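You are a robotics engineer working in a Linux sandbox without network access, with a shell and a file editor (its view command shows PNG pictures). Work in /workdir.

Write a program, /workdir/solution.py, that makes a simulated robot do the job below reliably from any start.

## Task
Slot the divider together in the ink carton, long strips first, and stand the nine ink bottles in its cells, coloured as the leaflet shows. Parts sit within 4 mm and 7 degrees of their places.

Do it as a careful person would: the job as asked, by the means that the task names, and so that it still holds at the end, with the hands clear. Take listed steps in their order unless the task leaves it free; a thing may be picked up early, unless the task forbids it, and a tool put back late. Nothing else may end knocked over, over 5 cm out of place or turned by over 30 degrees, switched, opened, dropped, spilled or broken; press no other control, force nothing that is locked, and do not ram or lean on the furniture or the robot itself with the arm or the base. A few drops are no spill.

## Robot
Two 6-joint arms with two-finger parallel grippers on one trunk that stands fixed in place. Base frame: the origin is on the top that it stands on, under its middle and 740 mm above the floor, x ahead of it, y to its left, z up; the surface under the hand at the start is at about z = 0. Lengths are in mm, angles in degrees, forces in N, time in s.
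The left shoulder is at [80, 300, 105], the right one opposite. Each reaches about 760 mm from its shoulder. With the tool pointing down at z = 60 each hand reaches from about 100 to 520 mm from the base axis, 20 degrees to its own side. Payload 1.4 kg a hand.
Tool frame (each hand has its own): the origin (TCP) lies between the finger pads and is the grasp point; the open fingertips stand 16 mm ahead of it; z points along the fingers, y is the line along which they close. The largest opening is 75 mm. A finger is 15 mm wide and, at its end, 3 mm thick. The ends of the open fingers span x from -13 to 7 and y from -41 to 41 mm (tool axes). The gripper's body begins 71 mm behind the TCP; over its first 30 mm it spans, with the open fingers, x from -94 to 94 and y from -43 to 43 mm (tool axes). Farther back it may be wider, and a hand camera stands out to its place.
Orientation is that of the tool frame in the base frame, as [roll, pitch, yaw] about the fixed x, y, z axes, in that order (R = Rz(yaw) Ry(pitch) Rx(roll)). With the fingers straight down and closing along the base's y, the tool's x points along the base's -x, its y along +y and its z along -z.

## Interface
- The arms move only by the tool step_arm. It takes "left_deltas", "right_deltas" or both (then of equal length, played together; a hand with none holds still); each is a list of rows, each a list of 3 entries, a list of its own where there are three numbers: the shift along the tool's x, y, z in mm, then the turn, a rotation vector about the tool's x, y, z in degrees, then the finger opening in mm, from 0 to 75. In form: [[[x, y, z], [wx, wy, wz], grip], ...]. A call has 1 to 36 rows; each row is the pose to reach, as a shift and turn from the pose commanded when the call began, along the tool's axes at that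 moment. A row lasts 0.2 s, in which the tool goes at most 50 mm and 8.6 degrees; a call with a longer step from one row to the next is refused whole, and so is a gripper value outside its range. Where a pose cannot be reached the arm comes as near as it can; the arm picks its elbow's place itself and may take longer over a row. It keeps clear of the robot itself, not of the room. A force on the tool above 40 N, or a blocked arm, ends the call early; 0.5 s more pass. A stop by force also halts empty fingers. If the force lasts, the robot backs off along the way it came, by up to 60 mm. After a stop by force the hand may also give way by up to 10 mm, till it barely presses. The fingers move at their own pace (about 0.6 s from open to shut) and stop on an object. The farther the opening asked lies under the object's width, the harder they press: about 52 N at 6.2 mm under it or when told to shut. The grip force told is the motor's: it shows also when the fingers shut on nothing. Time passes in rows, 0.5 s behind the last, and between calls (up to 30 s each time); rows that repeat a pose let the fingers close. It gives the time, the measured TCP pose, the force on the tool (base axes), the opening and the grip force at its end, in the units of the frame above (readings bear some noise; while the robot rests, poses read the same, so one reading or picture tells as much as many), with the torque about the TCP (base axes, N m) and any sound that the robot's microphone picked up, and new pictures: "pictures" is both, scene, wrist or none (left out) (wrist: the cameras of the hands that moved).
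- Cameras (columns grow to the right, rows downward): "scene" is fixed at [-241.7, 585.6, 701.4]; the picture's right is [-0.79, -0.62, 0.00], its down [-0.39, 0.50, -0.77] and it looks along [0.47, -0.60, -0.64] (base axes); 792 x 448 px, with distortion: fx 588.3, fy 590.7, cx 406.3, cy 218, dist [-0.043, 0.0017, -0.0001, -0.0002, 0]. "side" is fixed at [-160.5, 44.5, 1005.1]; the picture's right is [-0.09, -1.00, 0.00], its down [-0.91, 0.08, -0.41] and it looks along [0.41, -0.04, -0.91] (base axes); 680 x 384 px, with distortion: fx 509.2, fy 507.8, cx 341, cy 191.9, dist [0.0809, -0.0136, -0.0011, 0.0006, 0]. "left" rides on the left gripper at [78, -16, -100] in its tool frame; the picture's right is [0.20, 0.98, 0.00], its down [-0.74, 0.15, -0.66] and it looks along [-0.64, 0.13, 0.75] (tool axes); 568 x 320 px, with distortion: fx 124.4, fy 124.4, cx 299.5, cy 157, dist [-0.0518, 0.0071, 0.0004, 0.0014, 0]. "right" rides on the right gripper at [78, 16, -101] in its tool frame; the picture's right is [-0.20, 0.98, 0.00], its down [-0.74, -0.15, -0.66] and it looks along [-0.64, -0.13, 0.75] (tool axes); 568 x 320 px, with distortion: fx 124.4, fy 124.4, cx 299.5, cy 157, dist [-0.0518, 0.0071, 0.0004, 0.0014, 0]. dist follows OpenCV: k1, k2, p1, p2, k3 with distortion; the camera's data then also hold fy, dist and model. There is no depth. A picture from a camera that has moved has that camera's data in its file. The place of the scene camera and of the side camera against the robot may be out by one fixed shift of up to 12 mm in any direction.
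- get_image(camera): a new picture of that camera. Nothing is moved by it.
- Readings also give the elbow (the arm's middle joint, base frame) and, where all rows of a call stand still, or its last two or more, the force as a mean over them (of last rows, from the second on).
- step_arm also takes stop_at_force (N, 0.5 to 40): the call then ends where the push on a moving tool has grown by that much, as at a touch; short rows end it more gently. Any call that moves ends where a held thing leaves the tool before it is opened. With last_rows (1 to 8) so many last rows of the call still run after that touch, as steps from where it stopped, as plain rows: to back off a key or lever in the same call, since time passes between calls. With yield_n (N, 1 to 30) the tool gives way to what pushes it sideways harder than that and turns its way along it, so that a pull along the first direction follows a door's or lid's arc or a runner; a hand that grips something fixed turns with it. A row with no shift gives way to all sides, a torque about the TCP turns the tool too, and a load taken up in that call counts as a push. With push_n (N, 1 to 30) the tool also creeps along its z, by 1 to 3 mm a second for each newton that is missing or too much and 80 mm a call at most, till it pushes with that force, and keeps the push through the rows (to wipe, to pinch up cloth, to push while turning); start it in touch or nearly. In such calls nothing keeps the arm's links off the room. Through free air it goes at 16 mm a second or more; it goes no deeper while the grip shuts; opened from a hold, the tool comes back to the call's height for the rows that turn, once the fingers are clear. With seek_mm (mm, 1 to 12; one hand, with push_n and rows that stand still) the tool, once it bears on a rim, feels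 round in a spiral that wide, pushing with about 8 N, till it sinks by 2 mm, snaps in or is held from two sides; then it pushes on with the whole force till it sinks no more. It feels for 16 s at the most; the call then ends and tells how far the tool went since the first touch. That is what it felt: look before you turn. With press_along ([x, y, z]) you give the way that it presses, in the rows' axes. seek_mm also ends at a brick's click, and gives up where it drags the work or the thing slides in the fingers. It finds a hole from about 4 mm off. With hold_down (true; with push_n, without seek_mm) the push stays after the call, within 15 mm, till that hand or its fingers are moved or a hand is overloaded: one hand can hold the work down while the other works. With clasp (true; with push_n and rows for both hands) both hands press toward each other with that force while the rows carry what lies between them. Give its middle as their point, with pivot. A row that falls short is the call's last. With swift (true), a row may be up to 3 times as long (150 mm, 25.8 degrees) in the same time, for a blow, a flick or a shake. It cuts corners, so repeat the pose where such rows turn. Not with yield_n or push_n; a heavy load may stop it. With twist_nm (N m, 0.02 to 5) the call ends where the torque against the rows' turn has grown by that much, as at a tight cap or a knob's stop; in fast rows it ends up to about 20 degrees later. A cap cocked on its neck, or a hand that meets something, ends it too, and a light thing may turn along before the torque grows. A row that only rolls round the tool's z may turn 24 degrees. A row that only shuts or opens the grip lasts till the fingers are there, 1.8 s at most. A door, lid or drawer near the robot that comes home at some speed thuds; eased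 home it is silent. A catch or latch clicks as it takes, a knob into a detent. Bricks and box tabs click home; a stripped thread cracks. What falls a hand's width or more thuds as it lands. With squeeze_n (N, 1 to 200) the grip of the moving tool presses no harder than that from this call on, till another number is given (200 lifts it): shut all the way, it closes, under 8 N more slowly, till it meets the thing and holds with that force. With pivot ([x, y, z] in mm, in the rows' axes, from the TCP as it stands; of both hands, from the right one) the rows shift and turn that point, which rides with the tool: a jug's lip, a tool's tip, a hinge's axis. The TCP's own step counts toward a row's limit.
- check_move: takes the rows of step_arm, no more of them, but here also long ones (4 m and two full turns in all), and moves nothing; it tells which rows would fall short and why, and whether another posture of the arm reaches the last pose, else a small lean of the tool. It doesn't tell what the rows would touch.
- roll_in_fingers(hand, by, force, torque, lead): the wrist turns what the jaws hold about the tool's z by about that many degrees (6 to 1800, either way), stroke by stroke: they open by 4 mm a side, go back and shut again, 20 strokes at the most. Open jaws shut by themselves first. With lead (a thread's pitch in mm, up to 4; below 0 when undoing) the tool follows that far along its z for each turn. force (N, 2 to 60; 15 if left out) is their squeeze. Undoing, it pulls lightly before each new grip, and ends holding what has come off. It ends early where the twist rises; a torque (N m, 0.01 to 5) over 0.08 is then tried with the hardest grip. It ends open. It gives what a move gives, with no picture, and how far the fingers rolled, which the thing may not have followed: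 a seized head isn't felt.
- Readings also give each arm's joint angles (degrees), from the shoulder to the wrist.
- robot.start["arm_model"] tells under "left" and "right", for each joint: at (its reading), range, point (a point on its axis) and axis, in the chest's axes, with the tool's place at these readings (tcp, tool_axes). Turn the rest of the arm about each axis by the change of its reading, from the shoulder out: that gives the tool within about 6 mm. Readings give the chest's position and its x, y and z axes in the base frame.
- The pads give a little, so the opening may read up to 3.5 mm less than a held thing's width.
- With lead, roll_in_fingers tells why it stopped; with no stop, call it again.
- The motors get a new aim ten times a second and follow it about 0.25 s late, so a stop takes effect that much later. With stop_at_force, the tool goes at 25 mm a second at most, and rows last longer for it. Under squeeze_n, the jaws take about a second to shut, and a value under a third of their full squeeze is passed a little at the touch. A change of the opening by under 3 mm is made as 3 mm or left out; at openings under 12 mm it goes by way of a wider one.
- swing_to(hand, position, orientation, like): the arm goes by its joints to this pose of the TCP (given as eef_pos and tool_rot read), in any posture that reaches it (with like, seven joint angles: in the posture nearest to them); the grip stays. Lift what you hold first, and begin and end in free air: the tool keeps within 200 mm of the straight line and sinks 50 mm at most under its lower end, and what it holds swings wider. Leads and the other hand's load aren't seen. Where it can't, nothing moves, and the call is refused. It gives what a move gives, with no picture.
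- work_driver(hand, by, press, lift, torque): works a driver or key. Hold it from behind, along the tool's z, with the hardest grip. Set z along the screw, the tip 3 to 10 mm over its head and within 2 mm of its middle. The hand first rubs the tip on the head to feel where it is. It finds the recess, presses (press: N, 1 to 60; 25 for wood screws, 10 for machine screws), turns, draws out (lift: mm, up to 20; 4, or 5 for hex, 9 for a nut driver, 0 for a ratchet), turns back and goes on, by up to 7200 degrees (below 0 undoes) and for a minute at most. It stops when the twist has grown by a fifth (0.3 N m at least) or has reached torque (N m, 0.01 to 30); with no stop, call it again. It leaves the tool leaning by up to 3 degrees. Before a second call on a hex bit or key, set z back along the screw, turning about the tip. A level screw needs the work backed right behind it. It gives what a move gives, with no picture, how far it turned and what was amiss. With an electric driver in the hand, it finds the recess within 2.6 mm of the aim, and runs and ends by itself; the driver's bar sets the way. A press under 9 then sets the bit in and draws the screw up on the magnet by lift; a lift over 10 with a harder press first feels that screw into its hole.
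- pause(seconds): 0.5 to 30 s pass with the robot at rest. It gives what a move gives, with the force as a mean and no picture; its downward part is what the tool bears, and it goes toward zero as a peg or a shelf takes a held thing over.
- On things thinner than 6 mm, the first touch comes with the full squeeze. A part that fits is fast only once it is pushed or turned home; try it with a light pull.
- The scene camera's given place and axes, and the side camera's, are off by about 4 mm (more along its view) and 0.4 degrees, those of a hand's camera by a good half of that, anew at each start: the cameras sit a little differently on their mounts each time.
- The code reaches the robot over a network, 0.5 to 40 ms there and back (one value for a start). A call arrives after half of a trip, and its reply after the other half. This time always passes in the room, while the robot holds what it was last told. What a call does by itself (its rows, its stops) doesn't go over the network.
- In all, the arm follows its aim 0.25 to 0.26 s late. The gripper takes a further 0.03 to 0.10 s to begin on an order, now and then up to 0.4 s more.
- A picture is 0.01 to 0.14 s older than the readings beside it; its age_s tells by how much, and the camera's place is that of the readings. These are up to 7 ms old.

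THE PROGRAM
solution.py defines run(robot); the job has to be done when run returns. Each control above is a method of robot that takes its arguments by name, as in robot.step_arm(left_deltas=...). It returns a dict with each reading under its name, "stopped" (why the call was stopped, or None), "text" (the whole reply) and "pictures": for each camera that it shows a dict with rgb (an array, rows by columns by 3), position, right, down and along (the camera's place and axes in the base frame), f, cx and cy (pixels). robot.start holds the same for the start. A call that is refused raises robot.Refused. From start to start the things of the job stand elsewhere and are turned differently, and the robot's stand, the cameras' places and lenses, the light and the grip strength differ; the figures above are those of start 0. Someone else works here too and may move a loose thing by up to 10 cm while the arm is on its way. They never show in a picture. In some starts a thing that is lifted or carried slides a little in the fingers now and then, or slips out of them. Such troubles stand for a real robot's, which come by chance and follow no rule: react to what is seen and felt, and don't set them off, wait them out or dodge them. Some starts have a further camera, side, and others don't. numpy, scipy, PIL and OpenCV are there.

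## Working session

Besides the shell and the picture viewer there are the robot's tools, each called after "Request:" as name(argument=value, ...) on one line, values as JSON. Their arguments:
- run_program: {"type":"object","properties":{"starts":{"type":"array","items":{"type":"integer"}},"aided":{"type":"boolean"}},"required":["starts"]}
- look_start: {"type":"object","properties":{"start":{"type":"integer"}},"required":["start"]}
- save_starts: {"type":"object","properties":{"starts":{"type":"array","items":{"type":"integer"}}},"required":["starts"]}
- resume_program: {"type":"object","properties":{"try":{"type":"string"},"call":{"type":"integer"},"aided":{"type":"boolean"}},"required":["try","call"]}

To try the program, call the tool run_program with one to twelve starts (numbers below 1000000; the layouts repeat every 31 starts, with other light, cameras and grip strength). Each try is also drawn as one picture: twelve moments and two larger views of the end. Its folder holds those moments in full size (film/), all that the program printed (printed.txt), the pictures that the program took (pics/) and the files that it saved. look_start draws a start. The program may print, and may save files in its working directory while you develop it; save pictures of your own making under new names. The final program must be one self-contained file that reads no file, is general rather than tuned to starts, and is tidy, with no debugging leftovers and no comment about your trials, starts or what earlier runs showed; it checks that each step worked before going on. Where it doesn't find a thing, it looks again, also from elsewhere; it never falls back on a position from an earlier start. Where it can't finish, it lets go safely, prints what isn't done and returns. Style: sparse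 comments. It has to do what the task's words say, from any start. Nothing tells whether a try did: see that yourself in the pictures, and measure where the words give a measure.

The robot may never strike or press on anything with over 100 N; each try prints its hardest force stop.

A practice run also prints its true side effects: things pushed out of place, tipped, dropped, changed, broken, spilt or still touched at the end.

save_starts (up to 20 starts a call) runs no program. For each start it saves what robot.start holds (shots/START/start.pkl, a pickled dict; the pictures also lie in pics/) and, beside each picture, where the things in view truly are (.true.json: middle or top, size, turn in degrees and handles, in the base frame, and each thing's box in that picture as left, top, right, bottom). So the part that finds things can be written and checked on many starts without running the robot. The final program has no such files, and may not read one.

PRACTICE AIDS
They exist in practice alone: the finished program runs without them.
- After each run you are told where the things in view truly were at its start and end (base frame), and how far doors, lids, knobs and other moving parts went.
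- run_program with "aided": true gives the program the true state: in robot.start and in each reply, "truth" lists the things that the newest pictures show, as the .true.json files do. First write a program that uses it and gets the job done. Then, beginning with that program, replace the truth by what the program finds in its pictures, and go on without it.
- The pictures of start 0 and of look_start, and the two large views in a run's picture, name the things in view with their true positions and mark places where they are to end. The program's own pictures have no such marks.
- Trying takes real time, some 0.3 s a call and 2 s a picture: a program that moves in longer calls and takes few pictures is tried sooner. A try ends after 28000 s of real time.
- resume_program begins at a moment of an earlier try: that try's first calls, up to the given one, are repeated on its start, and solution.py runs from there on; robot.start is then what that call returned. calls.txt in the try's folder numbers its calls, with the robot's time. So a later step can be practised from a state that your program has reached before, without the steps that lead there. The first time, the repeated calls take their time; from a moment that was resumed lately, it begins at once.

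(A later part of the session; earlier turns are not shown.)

```bash
cd /workdir/dev; cat src/07_job.py
```

```text
# ---------------------------------------------------------------- how the parts are handled

STRIP_SEATS = ([pose((0, side * CELL_PITCH[1] / 2, CARD + STRIP_HEIGHT / 2)) for side in (-1, 1)]
               + [pose((side * CELL_PITCH[0] / 2, 0, CARD + STRIP_HEIGHT / 2), 90 * DEG * EZ) for side in (-1, 1)])
CELLS = [pose((*(CELL_PITCH * [k % 3 - 1, 1 - k // 3]), CARD)) for k in range(9)]
FAR = np.radians([0.0, -12, 85, 75, 90, 0])
OUTLOOKS = [[(CARRY, 25, 0), (CARRY, 70, 0)], [(FAR, 50, 70), (FAR, 10, -70), (FAR, 0, 70)]]
Part = namedtuple("Part", "kind holder seat")
Lift = namedtuple("Lift", "cost holder frames entry")
Plan = namedtuple("Plan", "cost arm carried part pick place")
NO_LIFT = Lift(np.inf, None, None, None)


def no_goal(arm, carried, solids, source):
    return NO_LIFT._replace(cost=0.0)


def tilt_cost(tilt):
    return 0.012 * abs(tilt - 15) + 0.4 * (tilt > 35)


class Entry:
    """A slanted way into a tight seat: one edge of the part dips in first, on the side that way points to."""

    def __init__(self, kind, seat, way):
        self.kind, self.seat, self.way = kind, seat, way
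        self.edges = [seat[:3, 3] * [1, 1, 0] + sign * way * kind.span / 2 + CARD * EZ for sign in (1, -1)]
        self.sides = np.array([CARTON[2] - CARD if abs(edge @ way) > 60 else STRIP_HEIGHT for edge in self.edges])
        self.angle = np.arcsin((kind.lead + self.sides[1] - self.sides[0]) / kind.span)

    def frame(self, out, depth, share=1.0):
        """The part with a share of the slant, its first edge that deep and that far beyond touching the side."""
        angle = self.angle * share
        out += self.kind.play - max(depth, self.kind.dip) * np.tan(angle)
        shift = out * self.way + (self.sides[0] - depth) * EZ
        return pose(self.edges[0] + shift, np.cross(EZ, self.way) * angle) @ pose(-self.edges[0]) @ self.seat

    def raised(self, height):
        return pose(height * EZ) @ self.seat

    def depths(self, frame):
        """How far the first and the second edge lie below the tops of their sides."""
        return self.sides + CARD - apply(frame @ inverse(self.seat), self.edges)[:, 2]


class Strip:
    """lead is how much deeper than the second edge the first one goes in, and gap how far from its side."""

    width, squeeze, wide, ajar, tracker = CARD, 18.0, 28.0, 20.0, Flutes
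    play, lead, dip, gap, push, late_slant, slack = 1.0, 16.0, 8.0, 3.5, 1.5, 0.7, 3.5
    pick_heights, place_heights = [0, 22, 45, 65, 85], [0, 30, 60, 75, 90]
    fine, turns = ((2, 1.0, 2.5), (1, 1.2, 0.8)), np.array([0, np.pi])
    # The farther the hand sits toward -x, the less of the strip its camera sees.
    grasps = [(tilt_cost(tilt) + cost, grasp((x - 5 + tilt / 4, 0, 13), tilt * DEG))
              for tilt in (-25, -12, -6, 0, 10, 20, 30, 35, 40, 48)
              for x, cost in [(0, 0), (24, 0.5), (48, 0.7), (-24, 0.9), (-48, 2.5)]]

    def __init__(self, size):
        self.size, self.name, self.model, self.span = size, size + " strip", strip_model(size), STRIP_LENGTH[size]
        self.hover, self.leeway, self.tolerance = (5.0, [9.0, 1.4], 1.9) if size == "long" else (25.0, np.inf, None)
        self.load = np.c_[grid(np.linspace(-1, 1, 7) * (self.span / 2 - 4), [0], [-17, 17]), np.full(14, 4.0)]

    def entries(self, seat):
        return [(0.0, Entry(self, seat, sign * seat[:3, 0])) for sign in (-1, 1)]

    def shows(self, view, frame):
        return zigzag(view, self.span, frame)[0] > (0.38 if self.size == "long" else 0.7)

    def astray(self, view, frame):
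        clearness, aside = zigzag(view, self.span, frame)
        return aside * EY * (clearness > 0.3)


class StripToPress(Strip):
    """A strip in its seat, met from above by the shut fingertips."""

    wide, turns = 0.0, np.arange(4) * 90 * DEG
    grasps = [(tilt_cost(tilt), grasp((0, 0, STRIP_HEIGHT / 2 + 8), tilt * DEG)) for tilt in (0, 10, 20, 30)]


class Bottle:
    width, squeeze, wide, ajar, tracker = 2 * CAP_RADIUS, 45.0, 50.0, 36.0, Outline
    play, lead, dip, gap, push, late_slant, slack = 1.5, 10.0, 5.0, 4.5, 2.0, 0.0, 9.0
    pick_heights, place_heights = [0, 20, 40, 66, 92], [0, 27, 54, 73, 92]
    fine, hover, leeway, tolerance = ((0.9, 0.9, 2.0), (1.5, 1.5, 10)), 4.0, 1.7, 2.6
    turns = np.arange(24) * 15 * DEG
    grasps = [(tilt_cost(tilt), grasp((0, 0, 70), tilt * DEG)) for tilt in (-12, -6, 0, 6, 12, 22, 32, 42, 50)]
    load = np.c_[np.vstack([ring(12, 7, 8), ring(12, 40, 8)]), np.full(16, 8.0)]
    span = 2 * BOTTLE_RADIUS

    def __init__(self, ink):
        self.ink, self.name, self.model = ink, ink + " bottle", BOTTLES[ink]

    def entries(self, seat):
        """The cells are tight along y only and are filled from +y on; the camera judges distance least well."""
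        options = [Entry(self, seat, way) for way in (-EY, EY)]
        return [(12 * entry.angle ** 2 + 2.0 * (entry.way[1] > 0 and entry.sides[0] == STRIP_HEIGHT)
                 + 0.4 * seat[1, 0] ** 2, entry) for entry in options]

    def shows(self, view, frame):
        found = fit(view, self.model, frame, np.diag(limits((3, 2, 4), (1, 1, 0.01)) ** 2))
        return found.support > 0.45 and found.count >= 10 and between(frame, found.frame)[2] < 7

    def astray(self, view, frame):
        found = fit(view, self.model, frame, np.diag(limits((3, 3, 0.2), (0.2, 0.2, 0.01)) ** 2))
        return between(frame, found.frame)[:3] * (found.support > 0.45 and found.count >= 8)


class BottleByCap(Bottle):
    """A fallen bottle, taken so that it can be stood up."""

    wide = 44.0
    grasps = [(0.3 * (tilt < 0), grasp((0, 0, 70), tilt * DEG)) for tilt in (-63, -55, -40, -22, 0, 22, 40, 55, 63)]


class BottleByBody(Bottle):
    """A fallen bottle, taken so that it can be laid down another way round."""

    width, wide = 38.5, 62.0
    grasps = [(abs(tilt - 90) / 60 + 0.5 * (z < 30), grasp((0, 0, z), sign * tilt * DEG))
              for tilt in range(54, 127, 18) for sign in (1, -1) for z in (30, 14)]


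class BottleToDrag(Bottle):
    """A fallen bottle that lies too close to something to be taken; the fingertips go astride its top."""

    wide, turns = 24.0, [0.0]
    grasps = [(abs(tilt - 90) / 60 + abs(roll) / 40,
               grasp((-28 * sign, 0, 25), sign * tilt * DEG) @ pose(turn=(roll + 90 - 90 * sign) * DEG * EZ))
              for tilt in range(50, 131, 20) for sign in (1, -1) for roll in (-30, -15, 0, 15, 30)]


# ---------------------------------------------------------------- the job

class Job:
    def __init__(self, robot):
        self.robot, self.scene = robot, Scene(robot)
        self.slots, self.strips, self.chart, self.filled = [0, 1, 2, 3], [], (), 0
        self.arm, self.held, self.carried, self.tracker = None, None, None, None
        self.way_out, self.level, self.drift, self.stale, self.under_way = [], 0, np.zeros(3), True, False
        self.tried = Counter()
        self.right = -500.0  # The hands keep out of the room beyond this y, where nothing of the job stands.

    # ---- getting about

    def obstacles(self, arm, without=None):
        scene = self.scene
        self.right = min([self.right] + [thing.value[1] - 200 for thing in scene.things + [without] if thing])
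        solids = [TABLE, *POLE] + [box((-900, -1500, 0), (x, y, 1500)) for x, y in [(-130, 1500), (1500, self.right)]]
        if scene.leaflet is not None:
            sheet = on_sheet([-900, 215], [-5, 300])
            solids += placed([hull(np.vstack([sheet, sheet * [0, 1, 1] + 300 * EX])),
                              box((170, -1500, 0), (900, 1500, 1500))], scene.leaflet)
        if without and without is scene.stand:
            solids += placed(stand_model(self.slots[1:]).solids, without.frame)
        return solids + [solid for thing in scene.things if thing is not without for solid in thing.bulk()]

    def travel(self, posture):
        arm, self.way_out = self.arm, []
        spheres = hand_spheres(arm, arm.opening)
        if self.held:
            spheres = np.vstack([spheres, np.c_[apply(self.carried, self.held.load[:, :3]), self.held.load[:, 3]]])
        arm.follow(route(arm, posture, spheres, self.obstacles(arm)), 30.0, True)

    def use(self, arm):
        if self.arm not in (None, arm):
            self.travel(PARKED)
        self.arm = arm

    def postures(self, holder, frames):
        postures, room = self.arm.solve(holder.frame @ np.asarray(frames) @ inverse(self.carried))
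        if room.min() < -1 * DEG:
            raise Failed("the place is out of the %s arm's reach" % self.arm.name)
        return postures

    def glide(self, holder, frames, pace, learn=True):
        self.arm.follow(self.postures(holder, frames), pace, learn)

    def steer(self, holder, frame, shift, turn, **options):
        return self.arm.steer(holder.frame @ frame, self.carried, limits(shift, turn), **options)

    def approach(self, lift):
        """Goes to the top of a lift, looks about, and notes the way back out of it."""
        holder, self.level = lift.holder, len(lift.frames) - 1
        self.travel(self.postures(holder, lift.frames[-1:])[0])
        _, down, ahead = apply(inverse(self.arm.camera()), [*holder.value[:2], 0])
        if holder.name in INKS and not self.held and abs(down) > 1.15 * ahead:
            # A hand that is swung far out has the bottle in its picture only from lower down.
            self.descend(lift, 2, 15.0)
        view = self.check(holder, 20) if holder in self.scene.things else self.look()
        self.scene.spot_bottles(view)
        self.way_out = self.postures(holder, lift.frames)
        return view

    def descend(self, lift, level, pace):
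        self.way_out = self.postures(lift.holder, lift.frames)
        self.arm.follow(self.way_out[level:self.level][::-1], pace, True)
        self.level = level

    def hover(self, plan, opening):
        self.use(plan.arm)
        self.carried, plan.arm.grip = plan.carried, opening
        return self.approach(plan.pick)

    def withdraw(self):
        """Rises straight up at first, then along the lift that the hand came down."""
        arm, way, self.way_out = self.arm, self.way_out, []
        heights = [arm.tool(posture)[2, 3] - arm.frame[2, 3] for posture in way]
        above = [k for k, height in enumerate(heights) if height > 10]
        if above:
            posture, room = arm.solve(pose(heights[above[0]] * EZ) @ arm.frame)
            arm.follow([posture if room > 0 else way[above[0]]], 7.0)
        if above[1:]:
            arm.follow(way[above[1:]], 15.0, arm.aim_known)

    # ---- looking

    def survey(self):
        """Looks over the table from more and more places, till all that is needed has been found."""
        scene = self.scene
        if self.arm:
            self.travel(PARKED)
        for arm in scene.arms:
            arm.follow([np.r_[arm.posture[0], CARRY[1:]], PARKED], 35.0)
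        scene.views, views = [], [scene.look(eye) for eye in scene.cameras + scene.arms]
        for outlooks in OUTLOOKS:
            for arm in scene.arms:
                for posture, heading, roll in outlooks:
                    goal = posture + np.radians([heading, 0, 0, 0, 0, roll])
                    arm.follow([np.r_[arm.posture[0], CARRY[1:5], arm.posture[5]], goal], 35.0, True)
                    views.append(scene.look(arm))
                arm.follow([np.r_[arm.posture[0], CARRY[1:]], PARKED], 35.0, True)
            scene.digest(views)
            views = []
            self.chart = max(scene.charts, key=scene.charts.get, default=())
            found = scene.carton and scene.stand and not scene.carton.lost and not scene.stand.lost
            if found and scene.chart_known and not self.missing():
                break
        if not (found and self.chart):
            raise Failed("the carton, the stand or the leaflet is nowhere to be seen")
        self.stale = False
        if scene.upset and self.missing():
            for _ in self.inspect():
                if not self.missing():
                    break

    def inspect(self, *parts):
        """Pictures, one by one, from above these parts and then above the carton's middle, with either hand."""
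        arms = sorted(self.scene.arms, key=lambda arm: arm is not self.arm)
        for arm, part in itertools.product(arms, [*parts, Part(Bottle(INKS[0]), self.scene.carton, pose(20 * EZ))]):
            plan = self.plan(part, no_goal, [arm])
            if plan:
                yield self.hover(plan, 75.0)

    def confirm(self, kind, seat):
        """Whether a picture, from here or else from elsewhere, shows the part in its seat."""
        scene = self.scene
        others = self.inspect(Part(kind, scene.carton, seat))
        for view in itertools.chain([self.check(scene.carton, np.inf, True)], others):
            scene.prepare(view, nearest(scene.bottles, (scene.carton.frame @ seat)[:2, 3], 30))
            if kind.shows(view, inverse(view.frame) @ scene.carton.frame @ seat):
                return True
            scene.upset = True
        return False

    def missing(self):
        wanted = Counter(self.chart[self.filled + isinstance(self.held, Bottle):])
        return wanted - Counter(bottle.name for bottle in self.scene.bottles)

    def look(self):
        """A picture from the working hand, which also tells how the part now sits between the fingers."""
        arm, kind, scene = self.arm, self.held, self.scene
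        view = scene.look(arm)
        if kind:
            if arm.opening < 0.5 * kind.width:
                raise Failed("the %s has slipped out" % kind.name)
            scene.prepare(view)
            guess = inverse(arm.mount) @ self.carried
            self.tracker = self.tracker or kind.tracker(view, kind, guess)
            frame, match = self.tracker.find(view, guess, apply(inverse(self.carried), 8 * EZ))
            self.last = match, self.carried, frame, view.in_front #DEV
            if match > 0.55:
                self.carried = arm.mount @ frame
            view.hand = view.hand + placed(kind.model.solids, inverse(arm.mount) @ self.carried, 2.0)
        return view

    def check(self, thing, leeway, may_be_hidden=False):
        """Measures where the thing stands before the hand; fails if that is not as expected."""
        scene, view = self.scene, self.look()
        if thing.name in INKS:
            scene.observe(view, scene.carton, scene.carton.value, 0.7)
        before = inverse(view.frame) @ thing.frame
        scene.loosen(thing, thing.jitter)
        if not (scene.locate(view, thing, (0, 25) if may_be_hidden else (0, 25, 120)) or may_be_hidden):
            thing.lost = self.stale = True
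            if thing.name in INKS:
                scene.forget(thing)
                scene.upset = True
                scene.spot_bottles(view)
                self.stale = bool(self.missing())
            raise Failed("the %s is no longer there" % thing.name)
        levers = [1, 1, 1, 60, 60, 60 * (thing.name not in INKS)]
        moved = np.linalg.norm(between(before, inverse(view.frame) @ thing.frame) * levers)
< truncated lines 305-389 >
        for arm in arms or self.scene.arms:
            solids = self.obstacles(arm, part.holder)
            for cost, carried in sorted(part.kind.grasps, key=lambda option: option[0]):
                cost += 0.2 * (arm is not self.arm) + 0.5 * self.tried[arm, carried.tobytes()] ** 2
                pick = cost < least and self.plan_lift(arm, part, carried, solids)
                place = pick and cost + pick.cost < least and goal(arm, carried, solids, part.holder)
                if place and cost + pick.cost + place.cost < least:
                    least = cost + pick.cost + place.cost
                    best = Plan(least, arm, carried, part, pick, place)
        self.scene.things = things
        return best

    def goals(self, kind, target):
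        """Where a part may go next, each with the way to hold it: to its seat, or else by way of the table."""
        seat = self.into(kind, target)
        if isinstance(kind, Strip):
            return [(kind, seat)]
        upright, by_body, to_drag = self.aside(kind, True, seat), BottleByBody(kind.ink), BottleToDrag(kind.ink)
        return [(BottleByCap(kind.ink), upright), (by_body, self.aside(by_body, False, upright)),
                (to_drag, self.into_open(to_drag)), (kind, seat), (kind, upright)]

    def parts(self, kind):
        """The parts that can be taken in this way, the likeliest first."""
        scene = self.scene
        if isinstance(kind, Strip):
            return [Part(kind, scene.stand, slot_frame(slot)) for slot in self.slots[:1] if slot == len(self.strips)]
        upright = type(kind) is Bottle
        bottles = [bottle for bottle in scene.bottles if bottle.name == kind.ink and bottle.round == upright]
        bottles.sort(key=lambda b: np.linalg.norm(b.value[:2] - scene.carton.value[:2]) - 2000 * min(b.score, 0.8))
        return [Part(kind, bottle, np.eye(4)) for bottle in bottles]

    def choose(self, kind, target):
        for way, goal in self.goals(kind, target):
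            plans = []
            for part in self.parts(way):
                plans += filter(None, [self.plan(part, goal)])
                if plans and plans[-1].cost < 4:
                    break
            if plans:
                return min(plans, key=lambda plan: plan.cost)
        self.stale = self.scene.upset = True
        raise Failed("no %s is in sight and in reach" % kind.name)

    def replan(self, kind, target):
        """The way on for the part that is held."""
        for way, goal in self.goals(kind, target):
            if type(way) is type(self.held):
                place = goal(self.arm, self.carried, self.obstacles(self.arm), None)
                if place.cost < np.inf:
                    return place
        raise Failed("there is no way on for the %s" % kind.name)

    # ---- taking and placing

    def reach(self, plan):
        """Brings the open fingers to the part."""
        arm, kind, holder, frames = plan.arm, plan.part.kind, plan.part.holder, plan.pick.frames
        self.tried[arm, plan.carried.tobytes()] += 1
        self.hover(plan, kind.wide)
        hold = self.carried, kind.wide - 4, kind.load, self.obstacles(arm, holder)
        if rate(arm, holder.frame @ frames[None], *hold)[0] == np.inf:
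            raise Failed("the way to the %s is no longer free" % kind.name)
        self.descend(plan.pick, 1, 15.0)
        self.check(holder, 14)
        self.steer(holder, frames[1], 3.0, 2.0)
        self.descend(plan.pick, 0, 8.0)
        self.check(holder, 8, isinstance(holder, Fallen))
        self.steer(holder, frames[0], (1.5, 1.0, 1.3), (1, 1.5, 1.2))
        self.way_out = self.postures(holder, frames)

    def drag(self, plan):
        bottle, rest = plan.part.holder, plan.place.holder
        self.reach(plan)
        way = [pose(-9 * EZ) @ bottle.frame_at(value) for value in np.linspace(bottle.value, rest.value, 6)]
        self.glide(bottle, inverse(bottle.frame) @ way, 4.0, False)
        bottle.value, self.way_out = rest.value, self.postures(rest, plan.place.frames)
        self.scene.loosen(bottle, bottle.doubt / 4)
        self.withdraw()
        self.scene.spot_bottles(self.look())

    def grip(self, kind, frame):
        """Shuts the fingers on the part at this frame; they centre it between them."""
        arm = self.arm
        away = between(self.carried, inverse(arm.frame) @ frame)
        arm.set_grip(0.0, squeeze_n=kind.squeeze)
        if not max(kind.width - 4.5, 1.5) < arm.opening < max(kind.width + 1, 6):
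            raise Failed("the %s is not between the fingers" % kind.name)
        self.held, self.carried, self.tracker = kind, nudged(self.carried, away * [1, 0, 1, 0, 1, 0]), None

    def take(self, plan):
        holder = plan.part.holder
        self.reach(plan)
        self.grip(plan.part.kind, holder.frame @ plan.pick.frames[0])
        self.under_way, self.tried = True, Counter()
        if holder is self.scene.stand:
            holder.model = stand_model(self.slots[1:])
            self.slots.pop(0)
        else:
            self.scene.forget(holder)
        self.look()
        self.withdraw()
        return plan.place

    def depths(self, entry):
        self.check(self.scene.carton, 20, True)
        return entry.depths(inverse(self.scene.carton.frame) @ self.arm.frame @ self.carried)

    def enter(self, entry):
        """Dips the first edge in, lays it against its side, and goes on down till the second edge is in too."""
        kind, carton = self.held, self.scene.carton
        gap, dip, push = kind.gap, kind.dip, kind.push
        for _ in range(3):
            self.check(carton, 15)
            self.steer(carton, entry.frame(-gap, -5), (1.3, 1.3, 2.5), (1.2, 0.8, 1.2))
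            dipped = entry.frame(-gap, dip)
            self.glide(carton, [dipped], 3.0)
            self.steer(carton, dipped, (2.0, 2.0, 1.2), 1.5, tries=2, learn=False)
            if self.depths(entry)[0] > 0.6 * dip:
                self.steer(carton, dipped, (2.0, 1.5, 1.4), (1.5, 1.0, 1.5), tries=2, learn=False)
                deep = kind.lead + 3.5
                way = [entry.frame(push, 1.15 * dip), entry.frame(push + 2.5, deep),
                       entry.frame(push + 3.5, deep + max(entry.sides[0] - entry.sides[1], 0), kind.late_slant)]
                self.glide(carton, way, 2.0, False)
                self.drift += entry.way
                if self.depths(entry).min() > (deep - kind.lead * kind.late_slant) * 0.45:
                    return
                NOTE('second edge caught') #DEV
                self.glide(carton, [entry.frame(0, kind.lead - 2), entry.frame(0, dip)], 3.0, False)
                push += 1.5
            else:
                NOTE('first edge caught') #DEV
                gap += 1.0
            self.glide(carton, [entry.frame(-gap, -5)], 4.0, False)
        raise Failed("the %s has caught on an edge" % kind.name)

    def insert(self, place):
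        kind, carton, entry = self.held, place.holder, place.entry
        self.approach(place)
        self.glide(carton, [*place.frames[-2:-1], entry.frame(-kind.gap, -5)], 10.0)
        self.enter(entry)
        self.glide(carton, [entry.frame(-kind.play, kind.lead + 3.5, 0), entry.raised(kind.hover)], 3.0, False)
        self.deposit(entry)
        if kind.tolerance:
            self.centre(kind, entry)

    def centre(self, kind, entry):
        """Measures where the part has come to stand, and sets it down again while that is well off its place."""
        carton = self.scene.carton
        for _ in range(3):
            view = self.check(carton, np.inf, True)
            self.scene.prepare(view)
            off = kind.astray(view, inverse(view.frame) @ carton.frame @ entry.seat)
            NOTE('astray %s' % off.round(1)) #DEV
            if np.linalg.norm(off) < kind.tolerance:
                break
            self.grip(kind, carton.frame @ entry.seat @ pose(off))
            self.deposit(entry)

    def deposit(self, entry):
        kind, lead = self.held, np.zeros(2)
        for _ in range(3):
            off = self.settle(entry, lead)
            if np.linalg.norm(off[:2] / kind.leeway) < 1:
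                break
            lead = np.clip(lead - 0.6 * off[:2], -3, 3)
        if off[2] > kind.slack:
            raise Failed("the %s does not go down" % kind.name)
        self.let_go(kind.ajar)

    def settle(self, entry, lead):
        """Lines the part up over its seat and sets it down, aiming off by lead; tells how far off the seat it ends."""
        kind, carton = self.held, self.scene.carton
        if self.offset(entry)[2] < kind.hover / 2:
            self.glide(carton, [entry.raised(kind.hover)], 3.0, False)
        self.check(carton, 10, True)
        self.steer(carton, entry.raised(kind.hover), *kind.fine, tries=4, learn=False)
        for _ in range(3):
            self.glide(carton, [entry.seat @ pose((*lead, -1.5))], 4.0, False)
            self.check(carton, 20, True)
            if not 1.5 < self.offset(entry)[2] < 12:
                break
        return self.offset(entry)

    def offset(self, entry):
        return between(self.scene.carton.frame @ entry.seat, self.arm.frame @ self.carried)[:3]

    def lower(self, most):
        """Lowers the hand till something bears it."""
        arm, start = self.arm, self.arm.frame
        for depth in np.arange(5, most, 5.0):
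            posture, room = arm.solve(pose(-depth * EZ) @ start)
            if room < -1 * DEG:
                break
            arm.follow([posture], 5.0)
            if arm.frame[2, 3] > start[2, 3] - depth + 4.5:
                break

    def set_down(self, place):
        self.approach(place)
        self.descend(place, 1, 12.0)
        self.lower(45)
        self.let_go(self.held.wide)
        self.under_way = False
        self.withdraw()
        self.scene.spot_bottles(self.look())
        self.stale = bool(self.missing())

    def press(self, kind, seat):
        """Pushes a strip down into its slots."""
        carton = self.scene.carton
        plan = self.plan(Part(StripToPress(kind.size), carton, seat), no_goal)
        if plan:
            self.hover(plan, 0.0)
            self.descend(plan.pick, 2, 12.0)
            self.check(carton, 15)
            self.steer(carton, plan.pick.frames[2], 1.2, 2.0)
            self.lower(55)
            self.withdraw()

    def let_go(self, opening):
        self.held = None
        self.arm.set_grip(opening)

    def recover(self):
        """Brings the hand back up into free air, and looks the table over again if that is needed."""
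        arm, scene = self.arm, self.scene
        if self.held:
            arm.note(self.robot.pause(seconds=1.0))
            if arm.opening < 0.5 * self.held.width:
                self.held, self.stale, scene.upset = None, True, True
                for bottle in scene.bottles:
                    bottle.score = 0.0
        if arm:
            if not self.held and arm.grip == 0:
                self.let_go(Bottle.ajar)
            self.withdraw()
        for arm in scene.arms:
            if not arm.aim_known:
                arm.restate_aim()
        if self.stale:
            self.survey()

    def advance(self, kind, seat):
        """Does the next thing that brings a part of this kind to its seat; True once it is seen there."""
        self.recover()
        if self.held or not self.under_way:
            plan = None if self.held else self.choose(kind, seat)
            if plan and isinstance(plan.part.kind, BottleToDrag):
                self.drag(plan)
            else:
                place = self.take(plan) if plan else self.replan(kind, seat)
                (self.insert if place.entry else self.set_down)(place)
            return False
        seated = self.confirm(kind, seat)
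        if not seated and kind.name == "short strip":
            self.press(kind, seat)
            seated = self.confirm(kind, seat)
        # The long strips stand loose till a short one locks them.
        if len(self.strips) < 3 and not all(self.confirm(Strip(size), at) for size, at in self.strips):
            raise Stuck("a long strip has fallen over in the carton")
        self.under_way = False
        if not seated:
            raise Failed("the %s is not in its seat" % kind.name)
        return True

    def put(self, kind, seat):
        """Seats a part, starting over from wherever a try goes wrong."""
        scene, troubles = self.scene, Counter()
        for _ in range(24):
            try:
                if self.advance(kind, seat):
                    scene.forget(nearest(scene.bottles, (scene.carton.frame @ seat)[:2, 3], 30))
                    scene.upset = not all(bottle.round for bottle in scene.bottles)
                    return
            except (Failed, self.robot.Refused) as trouble:
                NOTE(trouble) #DEV
                troubles[str(trouble)] += 1
                if troubles[str(trouble)] == 4:
                    break
        raise Stuck("; ".join(troubles))

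    def work(self):
        scene = self.scene
        for (size, _), seat in zip(STAND_SLOTS, STRIP_SEATS):
            self.put(Strip(size), seat)
            self.strips.append((size, seat))
            scene.carton.model = carton_model(self.strips)
        for ink, cell in zip(self.chart, CELLS):
            self.put(Bottle(ink), cell)
            scene.carton.contents += [solid._replace(hue=ink) for solid in placed(BOTTLE_BULK, cell)]
            self.filled += 1

    def set_aside(self):
        """Puts the held part on a bare spot of the table."""
        arm, kind = self.arm, self.held
        seat = pose(STRIP_HEIGHT / 2 * EZ * isinstance(kind, Strip))
        lifts = [self.plan_lift(arm, Part(kind, standing(INKS[0], place), seat), self.carried, self.obstacles(arm))
                 for place in self.scene.spots(arm)]
        place = min(lifts, key=lambda lift: lift.cost, default=NO_LIFT)
        if place.cost < np.inf:
            self.set_down(place)

    def clear_away(self):
        """Lets go of whatever is still held, on something that bears it, and parks the hand."""
        troubles, self.stale = (Failed, self.robot.Refused), False
        with contextlib.suppress(*troubles):
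            self.recover()
            if self.held:
                self.set_aside()
        with contextlib.suppress(*troubles):
            if self.held:
                self.way_out = [self.arm.posture]
                self.lower(300)
                self.let_go(self.held.wide)
                self.withdraw()
            if self.arm:
                self.travel(PARKED)


def run(robot):
    job = Job(robot)
    try:
        job.work()
        print("Done: the divider is built and the nine bottles stand in their cells.")
    except Stuck as trouble:
        print("Not done: %d of the 4 strips and %d of the 9 bottles are not in place (%s)."
              % (4 - len(job.strips), 9 - job.filled, trouble))
    job.clear_away()
```

```bash
cd /workdir/dev; sed -n 300,392p src/07_job.py; cat src/04_arm.py src/05_plan.py
```

```text
                scene.spot_bottles(view)
                self.stale = bool(self.missing())
            raise Failed("the %s is no longer there" % thing.name)
        levers = [1, 1, 1, 60, 60, 60 * (thing.name not in INKS)]
        moved = np.linalg.norm(between(before, inverse(view.frame) @ thing.frame) * levers)
        self.out = moved #DEV
        if moved > leeway:
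            raise Failed("the %s has moved" % thing.name)
        return view

    # ---- planning

    def plan_lift(self, arm, part, carried, solids):
        kind, frame = part.kind, part.holder.frame
        seats = [frame @ part.seat @ pose(turn=turn * EZ) for turn in kind.turns]
        frames, costs = best_columns(arm, seats, kind.pick_heights, carried, kind.wide, kind.load, solids)
        if isinstance(part.holder, Fallen):
            # Nothing else may get between the fingers as they shut.
            for opening in np.arange(kind.width + 3, kind.wide - 3, 7.0):
                costs[rate(arm, frames[:, :1], carried, opening, None, solids) == np.inf] = np.inf
        return Lift(costs.min(), part.holder, inverse(frame) @ frames[costs.argmin()], None)

    def into(self, kind, target):
        """A goal: for an arm and its grasp, the best way down into a seat in the carton."""
        def goal(arm, carried, solids, source):
            carton, hold = self.scene.carton, (carried, kind.ajar, kind.load, solids)
            seats = [target @ pose(turn=turn * EZ) for turn in kind.turns]
            frames, costs = best_columns(arm, carton.frame @ seats, kind.place_heights, *hold)
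            options = [(costs[k] + cost + 0.15 * entry.way @ self.drift, k, entry)
                       for k in np.flatnonzero(costs < np.inf) for cost, entry in kind.entries(seats[k])]
            if not options:
                return NO_LIFT
            slanted = [[entry.frame(0, kind.lead), entry.frame(-kind.gap, -5)] for _, _, entry in options]
            totals = 0.5 * rate(arm, carton.frame @ np.array(slanted), *hold) + [option[0] for option in options]
            _, k, entry = options[totals.argmin()]
            return Lift(totals.min(), carton, inverse(carton.frame) @ frames[k], entry)
        return goal

    def aside(self, kind, upright, onward):
        """A goal: the best way to set a bottle on the table so that the onward goal can be reached from there."""
        @functools.cache
        def rests(arm):
            places = self.scene.spots(arm)
            if upright:
                return [standing(kind.ink, place) for place in places]
            return [Fallen(kind.ink, place, np.arctan2(*(arm.points[0, :2] - place)[::-1]) + turn * DEG)
                    for place in places[:5] for turn in (0, -40, 40, -75, 75)]

        @functools.cache
        def next_plan(rest):
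            return self.plan(Part((Bottle if upright else BottleByCap)(kind.ink), rest, np.eye(4)), onward)

        def goal(arm, carried, solids, source):
            lifts = [self.plan_lift(arm, Part(kind, rest, np.eye(4)), carried, solids) for rest in rests(arm)]
            lifts = [lift._replace(cost=lift.cost + rank / len(lifts)) for rank, lift in enumerate(lifts)]
            usable = (lift for lift in sorted(lifts, key=lambda lift: lift.cost)
                      if lift.cost < np.inf and next_plan(lift.holder))
            return min(itertools.islice(usable, 2), key=lambda lift: lift.cost + next_plan(lift.holder).cost,
                       default=NO_LIFT)
        return goal

    def into_open(self, kind):
        """A goal: the best straight way along which to drag a fallen bottle to where there is room round it."""
        bare, spine = functools.cache(self.scene.bare), np.outer([12, 30, 48, 66], EZ)

        def goal(arm, carried, solids, source):
            places, room = bare()
            shifts = places - source.value[:2]
            lengths = np.linalg.norm(shifts, axis=1)
            near = (room > 25) & (lengths > 35) & (lengths < 170) & (places % 20 == 0).all(1)
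            if not near.any():
                return NO_LIFT
            ways = np.tile(source.frame, (near.sum(), 6, 1, 1))
            ways[..., :2, 3] += shifts[near, None] * np.linspace(0, 1, 6)[:, None]
            centres = spine @ source.frame[:3, :3].T + ways[..., None, :3, 3]
            gaps = gap_to([solid for solid in solids if solid is not TABLE], centres, [20, 20, 19, 14])
            awkward = abs(np.linalg.norm(places[near] - arm.points[0, :2], axis=1) - 340)
            costs = (rate(arm, ways, carried, kind.wide, None, solids) + lengths[near] / 100 + awkward / 60
                     + 8 * np.exp(-gaps[:, -1] / 25) + 4 * np.exp(-room[near] / 30))
            costs[gaps.min(1) < np.minimum(gaps[:, 0], 3) - 1] = np.inf
            rest = Fallen(kind.ink, places[near][costs.argmin()], *source.value[2:])
            lift = self.plan_lift(arm, Part(kind, rest, np.eye(4)), carried, solids)
            return lift._replace(cost=lift.cost + costs.min())
        return goal

    def plan(self, part, goal, arms=None):
        """The best arm and grasp that take the part from where it is to the goal; None if there is none."""
        best, least, things = None, np.inf, self.scene.things
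        if part.holder.name in INKS:
            self.scene.forget(part.holder)
        for arm in arms or self.scene.arms:
            solids = self.obstacles(arm, part.holder)
            for cost, carried in sorted(part.kind.grasps, key=lambda option: option[0]):

# ---------------------------------------------------------------- arms

# How far a joint trails its aim: a fixed part, and a part for each mm of the hand's lever.
FRICTION = np.array([0.36, 0.2, 0.85, 0.75, 0.8, 0.8]) * DEG
LOAD_FRICTION = np.array([0, 0.0026, 0, 0.003, 0, 0]) * DEG
SLACK = np.array([0.15, 0.03, 0.03, 0.05, 0.1, 0.13]) * DEG
SCATTER, LEAST_STEP = 0.2 * DEG, 0.25 * DEG
CARRY = np.radians([0.0, -25, 110, 75, 90, 0])
PARKED = CARRY - 25 * DEG * np.eye(6)[0]
JOINT_SETS = np.array(list(itertools.product((0, 1), repeat=6))[1:])


class Arm:
    """One arm: its kinematics, and moves that allow for the friction and play in its joints.

    A posture holds the true angles: the readings less the play, plus the estimated errors in value.
    """

    def __init__(self, robot, name):
        self.robot, self.name = robot, name
        model, chest = robot.start["arm_model"][name], np.array(robot.start["chest position"]) * EZ
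        self.real = np.linalg.norm(model["axis"], axis=1) > 0.5
        self.zero, self.limits = (np.radians(model[key])[self.real] for key in ("at", "range"))
        self.points = np.array(model["point"])[self.real] + chest
        self.axes = unit(np.array(model["axis"])[self.real])
        self.tcp = pose(np.array(model["tcp"]) + chest, rotvec(np.array(model["tool_axes"]).T))
        self.mount = inverse(self.tcp) @ View(robot.start["pictures"][name]).frame
        self.value, self.play, self.joints = np.zeros(6), np.zeros(6), self.zero
        self.lag = np.c_[np.zeros(6), np.ones(6)]
        self.lag_spread = np.tile(np.diag([0.2 * DEG, 0.15]) ** 2, (6, 1, 1))
        self.grip = self.opening = 75.0
        self.aim, self.aim_known = self.zero, False
        self.keep_clear, self.wariness = [], 0.0

    @property
    def posture(self):
        return self.joints - self.play + self.value

    @property
    def frame(self):
        return self.tool(self.posture)

    def camera(self, change=0.0):
        return self.tool(self.posture + change) @ self.mount

    def links(self, joints):
        """How each link has moved from the model's posture, for any number of postures."""
        angles = (np.asarray(joints) - self.zero)[..., None, None]
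        cross = np.cross(np.eye(3), self.axes[:, None])
        moves = np.zeros(angles.shape[:-2] + (4, 4))
        moves[..., :3, :3] = np.eye(3) + np.sin(angles) * cross + (1 - np.cos(angles)) * (cross @ cross)
        moves[..., :3, 3] = self.points - (moves[..., :3, :3] @ self.points[..., None])[..., 0]
        moves[..., 3, 3] = 1
        for k in range(1, 6):
            moves[..., k, :, :] = moves[..., k - 1, :, :] @ moves[..., k, :, :]
        return moves

    def tool(self, joints):
        return self.links(joints)[..., 5, :, :] @ self.tcp

    def pivots(self, links):
        return (links[..., :3, :3] @ self.points[..., None])[..., 0] + links[..., :3, 3]

    def slopes(self, links):
        """The TCP's shift and the tool's turn, in base axes, for a turn of each joint."""
        axes = (links[..., :3, :3] @ self.axes[..., None])[..., 0]
        levers = (links[..., 5:, :, :] @ self.tcp)[..., :3, 3] - self.pivots(links)
        return np.concatenate([np.cross(axes, levers), axes], -1).swapaxes(-1, -2)

    def solve(self, goals):
        """Postures for tool frames, and how far each is from a joint's stop (below 0 if out of reach)."""
        shape, goals = np.shape(goals)[:-2], np.reshape(goals, (-1, 4, 4))
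        joints = np.tile(np.radians([0.0, 10, 100, 60, 90, 0]), (len(goals), 1))
        away = goals[:, :2, 3] - 45 * goals[:, :2, 0] - 165 * goals[:, :2, 2] - self.points[0, :2]
        joints[:, 0] = np.arctan2(away[:, 1], away[:, 0]) * self.axes[0, 2]
        for _ in range(12):
            links = self.links(joints)
            tool = links[:, 5] @ self.tcp
            error = np.c_[goals[:, :3, 3] - tool[:, :3, 3], rotvec(goals[:, :3, :3] @ tool[:, :3, :3].swapaxes(1, 2))]
            miss = (abs(error) * [1, 1, 1, 200, 200, 200]).max(1)
            if miss.max() < 0.01:
                break
            step = np.linalg.solve(self.slopes(links) + 1e-9 * np.eye(6), error[..., None])[..., 0]
            step /= np.maximum(abs(step[:, :5]).max(1, keepdims=True) / 0.5, 1)
            joints = np.clip(joints + step, *(self.limits + [-0.2, 0.2]).T)
        return joints.reshape(shape + (6,)), np.where(miss < 0.1, self.room(joints), -1.0).reshape(shape)

    def room(self, postures):
        """The least angle left to a stop, to a stretched elbow or to a straight wrist."""
        low = np.maximum(self.limits[:, 0], np.radians([-180, -180, 22, -180, 30, -180]))
        high = np.minimum(self.limits[:, 1], np.radians([180, 180, 165, 180, 150, 180]))
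        return np.minimum(postures - self.value - low, high - postures + self.value).min(-1)

    def note(self, reply):
        joints = np.radians(reply[self.name + "_joint angles"])[self.real]
        miss = reply[self.name + "_eef_pos"] - self.tool(joints)[:3, 3]
        joints += np.linalg.pinv(self.slopes(self.links(joints))[:3]) @ miss
        self.play = np.clip(self.play + joints - self.joints, -SLACK, SLACK)
        self.joints, self.opening = joints, reply[self.name + "_grip_width"]

    def restate_aim(self):
        """Rows count from the commanded pose, which is known again only after a swing."""
        frame = self.tool(self.joints)
        angles = Rotation.from_matrix(frame[:3, :3]).as_euler("xyz", degrees=True)
        like = np.zeros(len(self.real))
        like[self.real] = np.degrees(self.joints)
        self.aim, self.aim_known = self.joints, True
        with contextlib.suppress(self.robot.Refused):
            self.note(self.robot.swing_to(hand=self.name, position=frame[:3, 3].tolist(),
                                          orientation=angles.tolist(), like=like.tolist()))
        self.lag[:, 0] = 0

    def send(self, aims, **options):
        aims = np.vstack([self.aim, np.clip(aims, *(self.limits + [0.003, -0.003]).T)])
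        strides = [between(*self.tool(pair)) / limits(44, 7.5) for pair in zip(aims, aims[1:])]
        counts = [int(np.linalg.norm(stride.reshape(2, 3), axis=1).max()) + 1 for stride in strides]
        aims = np.vstack([np.linspace(a, b, n + 1)[1:] for a, b, n in zip(aims, aims[1:], counts)])
        for first in range(0, len(aims), 22):
            batch = aims[first:first + 22]
            steps = [between(self.tool(self.aim), frame) for frame in self.tool(batch)]
            rows = [[step[:3].tolist(), np.degrees(step[3:]).tolist(), float(self.grip)] for step in steps]
            reply = self.robot.step_arm(**{self.name + "_deltas": rows}, pictures="none", **options)
            self.aim = batch[-1]
            self.note(reply)
            cramped = "would meet" in reply["text"]
            self.wariness = min(self.wariness + 5 * cramped, 20)
            if reply["stopped"] or cramped:
                self.aim, self.aim_known = self.joints, False
                raise Failed(reply["stopped"] or "the %s arm is too near the robot itself" % self.name)
            if abs(self.aim - self.joints).max() > 5 * DEG:
                self.aim_known = False
                raise Failed("the %s arm is held back" % self.name)

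    def follow(self, path, pace, learn=False):
        """Goes through the postures at no more than pace mm a row, leading each joint by its lag."""
        path = np.vstack([self.posture, path])
        dense = np.vstack([np.linspace(a, b, 12, endpoint=False) for a, b in zip(path, path[1:])] + [path[-1:]])
        frames = self.tool(dense)
        steps = np.array([between(a, b) for a, b in zip(frames, frames[1:])])
        turn = np.clip(pace / 2, 1, 6) * DEG
        rows = np.maximum(np.linalg.norm(steps[:, :3], axis=1) / pace, np.linalg.norm(steps[:, 3:], axis=1) / turn)
        rows = np.r_[0, np.cumsum(rows + 1e-9)]
        speeds = np.ones(int(np.ceil(rows[-1])))
        if len(speeds) > 2:
            speeds = np.r_[0.4, speeds, 0.4]
        at = np.cumsum(speeds) / speeds.sum() * rows[-1]
        sag, gain = self.lag.T
        resting = (self.aim + self.joints + sag) / 2
        aims, way, last = [], np.zeros(6), path[0]
        for goal in np.stack([np.interp(at, rows, angles) for angles in dense.T], -1):
            friction = FRICTION + LOAD_FRICTION * abs(self.slopes(self.links(goal))[2])
            moved = abs(goal - last) > 0.1 * DEG
            way, last = np.where(moved, np.sign(goal - last), way), np.where(moved, goal, last)
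            aims.append(np.where(way, goal - self.value + sag + way * (gain * friction + SLACK), resting))
        self.send(np.array(aims))
        self.lag_spread[:, 0, 0] += (0.04 * DEG) ** 2 + min(0.02 * abs(path[-1] - path[0])[:4].max(), 0.2 * DEG) ** 2
        self.log = (path[0], path[-1], way, moved, len(aims), learn) #DEV
        if learn:
            self.learn_lag(way * moved * friction)

    def learn_lag(self, friction):
        for k in np.flatnonzero(friction):
            share, spread = np.array([1.0, friction[k]]), self.lag_spread[k]
            gain = spread @ share / (share @ spread @ share + SCATTER ** 2)
            self.lag[k] += gain * np.clip(self.aim[k] - self.joints[k] - share @ self.lag[k], -3 * SCATTER, 3 * SCATTER)
            self.lag_spread[k] = spread - np.outer(gain, share @ spread)

    def steer(self, goal, carried, tolerance, tries=8, learn=True):
        """Brings a frame that rides with the tool to the goal, moving only the joints that are worth it."""
        def error(change):
            return between(goal, self.tool(self.posture + change) @ carried) / tolerance

        for _ in range(tries):
            miss = error(0.0)
            if abs(miss).max() < 1:
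                break
            slopes = np.stack([error(d) - miss for d in np.eye(6) * 1e-3], -1) * 1e3 * JOINT_SETS[:, None]
            steps = -np.linalg.pinv(slopes) @ miss
            steps = np.sign(steps) * np.maximum(abs(steps), LEAST_STEP) * JOINT_SETS
            left = (miss + (slopes @ steps[..., None])[..., 0]) ** 2
            blur = ((slopes * SCATTER) ** 2).sum(-1)
            self.follow([self.posture + steps[(left + left ** 2 + blur).sum(1).argmin()]], 6.0, learn)
        return abs(error(0.0)).max()

    def set_grip(self, opening, **options):
        """Takes any push out of the arm first, so that it does not spring as the fingers move."""
        self.send(np.array([self.joints + self.lag[:, 0]] * 2))
        self.grip = opening
        self.send(np.array([self.aim] * 2), **options)

# ---------------------------------------------------------------- planning

# How the top of a lift may give way toward the arm: the angle, the height that it pivots about, and its cost.
LEANS = [(0, 0, 0), (5 * DEG, 0, 0.13), (12 * DEG, 0, 0.3), (25 * DEG, 0, 0.65), (20 * DEG, 170, 1.1),
         (2 * DEG, -600, 0.4), (3 * DEG, -800, 0.8)]


def hand_spheres(arm, opening):
    """The hand as spheres (x, y, z, radius) in the tool frame."""
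    rows = [(x, side * (opening + thick) / 2, z, thick / 2) for side in (-1, 1) for z, thick, xs in [
        (14, 4, (5, -3)), (6, 4, (5, -4, -11)), (-3, 5, (4, -7, -18)), (-13, 7, (4, -11, -26)),
        (-25, 12, (1, -19, -38)), (-38, 17, (-1, -25, -50)), (-52, 24, (-5, -30, -55, -78))] for x in xs]
    rows += [(x, y, -77, 15) for x in (-81, -56, -31, -7) for y in (-29, 0, 29)]
    rows += [(-45, 0, -110, 35), (-45, 0, -160, 48), (15, 0, -100, 22), (52, 0, -105, 22)]
    return np.array(rows + [(91, 19 * np.sign(arm.mount[1, 3]), -115, 24)], float)


def body(arm, postures, spheres):
    """Centres and radii of the spheres that ride with the tool, then of the forearm's and the upper arm's."""
    links = arm.links(postures)
    tool, pivots = links[..., 5, :, :] @ arm.tcp, arm.pivots(links)
    hand = spheres[:, :3] @ tool[..., :3, :3].swapaxes(-1, -2) + tool[..., None, :3, 3]
    limbs = [np.linspace(pivots[..., k, :], pivots[..., k - 1, :], count, endpoint=k == 2, axis=-2)
             for k, count in [(4, 2), (3, 5), (2, 8)]]
    return np.concatenate([hand] + limbs, -2), np.r_[spheres[:, 3], np.full(15, 45.0)]


def gap_to(solids, centres, radii):
    """The least gap between a set of spheres and the solids."""
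    low, high = centres.reshape(-1, 3).min(0), centres.reshape(-1, 3).max(0)
    corners, gap = grid(*zip(low, high)), np.full(centres.shape[:-2], 60.0)
    for solid in solids:
        normals, offsets = solid.planes[:, :3].T, solid.planes[:, 3]
        if (corners @ normals + offsets).min(0).max() < 80:
            gap = np.minimum(gap, ((centres @ normals + offsets).max(-1) - radii).min(-1))
    return gap


def arm_bulk(arm, posture):
    centres, radii = body(arm, posture, hand_spheres(arm, arm.opening))
    points = centres[:, None] + radii[:, None, None] * grid(*[(-0.75, 0.75)] * 3)
    return [hull(points[part].reshape(-1, 3)) for part in (np.s_[:-15], np.s_[-15:-12], np.s_[-13:-7], np.s_[-8:])]


def robot_bulk(arm, other):
    """The room that the robot keeps clear for both feet and for the other, parked arm."""
    own, far = (pose(each.points[0] * [1, 1, 0]) for each in (arm, other))
    plate, shoulder = box((-45, -116, 0), (45, 116, 64)), hull(np.vstack([ring(80, 0, 8), ring(80, 150, 8)]))
    return placed([plate], own) + placed([plate, shoulder], far) + placed(arm_bulk(other, PARKED), np.eye(4), 10.0)


def clearance(arm, postures, spheres, solids):
    """The least gap to the solids and to the robot itself, which goes by the joints' readings, for each posture."""
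    centres, radii = body(arm, postures - arm.value, spheres)
    hand, upper = centres[..., :len(spheres), :], centres[..., None, -8:, :]
    own = np.linalg.norm(hand[..., None, :] - upper, axis=-1) - np.r_[np.full(7, 35), 58] - spheres[:, 3:]
    own = np.minimum(own.min((-1, -2)), gap_to(arm.keep_clear, centres[..., :-3, :], radii[:-3])) - arm.wariness
    return np.minimum(own, gap_to(solids, *body(arm, postures, spheres)))


def grasp(point, tilt):
    """A thing's frame in the tool's, if the fingers meet that point of it, swung toward its x by tilt."""
    return inverse(pose(point, (0, np.pi - tilt, 0)) @ pose((-1, 0, -8)))


def column(arm, frame, heights, lean):
    """A thing's frames as it is lifted straight up; above the third height it leans toward the arm."""
    outward = unit((frame[:3, 3] - arm.points[0]) * [1, 1, 0])
    pivot, frames = frame[:3, 3] + lean[1] * EZ, []
    for height in heights:
        angle = lean[0] * max(height - heights[2], 0) / (heights[-1] - heights[2])
        frames.append(pose(pivot + height * EZ, np.cross(outward, EZ) * angle) @ pose(-pivot) @ frame)
    return np.array(frames)


def rate(arm, frames, carried, opening, load, solids):
    """The cost of each run of frames, infinite where the arm cannot hold a thing so.

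    The first three frames of a run are close work and need more room; the load must be clear in the rest.
    """
    postures, room = arm.solve(frames @ inverse(carried))
    room = np.minimum(room[:, :3].min(1) - 1.5 * DEG, room.min(1))
    costs, usable = np.full(len(frames), np.inf), np.flatnonzero(room > 1 * DEG)
    if len(usable):
        gaps = clearance(arm, postures[usable], hand_spheres(arm, opening), solids).min(1)
        upper = frames[usable, 3:]
        if upper.size and load is not None:
            centres = load[:, :3] @ upper[..., :3, :3].swapaxes(-1, -2) + upper[..., None, :3, 3]
            gaps = np.minimum(gaps, gap_to(solids, centres, load[:, 3]).min(1) + 3)
        strain = abs(postures[usable, 0, 4:] - CARRY[4:]) @ [1.0, 0.25] + 3 * np.exp(-room[usable] / (3 * DEG))
        costs[usable] = np.where(gaps > -1.5, strain + 5 * np.exp(-gaps / 4) + 2 * np.maximum(1 - gaps, 0), np.inf)
    return costs


def best_columns(arm, seats, heights, *hold):
    """For each of a thing's frames, the cheapest way to lift it from there, and that cost."""
    frames = np.array([[column(arm, seat, heights, lean) for lean in LEANS] for seat in seats])
    costs = rate(arm, frames.reshape(-1, len(heights), 4, 4), *hold).reshape(len(seats), -1)
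    costs += [lean[2] for lean in LEANS]
    stretch = max(np.linalg.norm((seats[0][:3, 3] - arm.points[0])[:2]) - 400, 0) / 200
    return frames[np.arange(len(seats)), costs.argmin(1)], costs.min(1) + stretch


def route(arm, goal, spheres, solids):
    """Postures that lead to the goal, drawing in and up on the way as far as is needed."""
    def drawn(posture, share):
        return posture + share * (CARRY - posture) * [0, 1, 1, 1, 1, 0]

    start, options = arm.posture, []
    for first, second, late in itertools.product((0, 0.3, 0.6, 1), (0, 0.3, 0.6, 1), (0, 1)):
        path = np.array([start, drawn(start, first), drawn(goal, second), goal])
        if late:
            path[1:3, 5] = 0
        dense = np.concatenate([np.linspace(a, b, n) for a, b, n in zip(path, path[1:], (8, 20, 8))])
        gaps = clearance(arm, dense, spheres, solids)
        length = abs(np.diff(path, axis=0)).max(1).sum()
        options.append((np.mean(np.exp(-np.maximum(gaps, -30) / 10)) + 0.02 * length, gaps.min(), gaps[0], path[1:]))
    _, least, first, path = min(options, key=lambda option: option[0])
    if least < min(first, 2.0) - 0.5:
        raise Failed("no clear way for the %s arm" % arm.name)
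    return path
```

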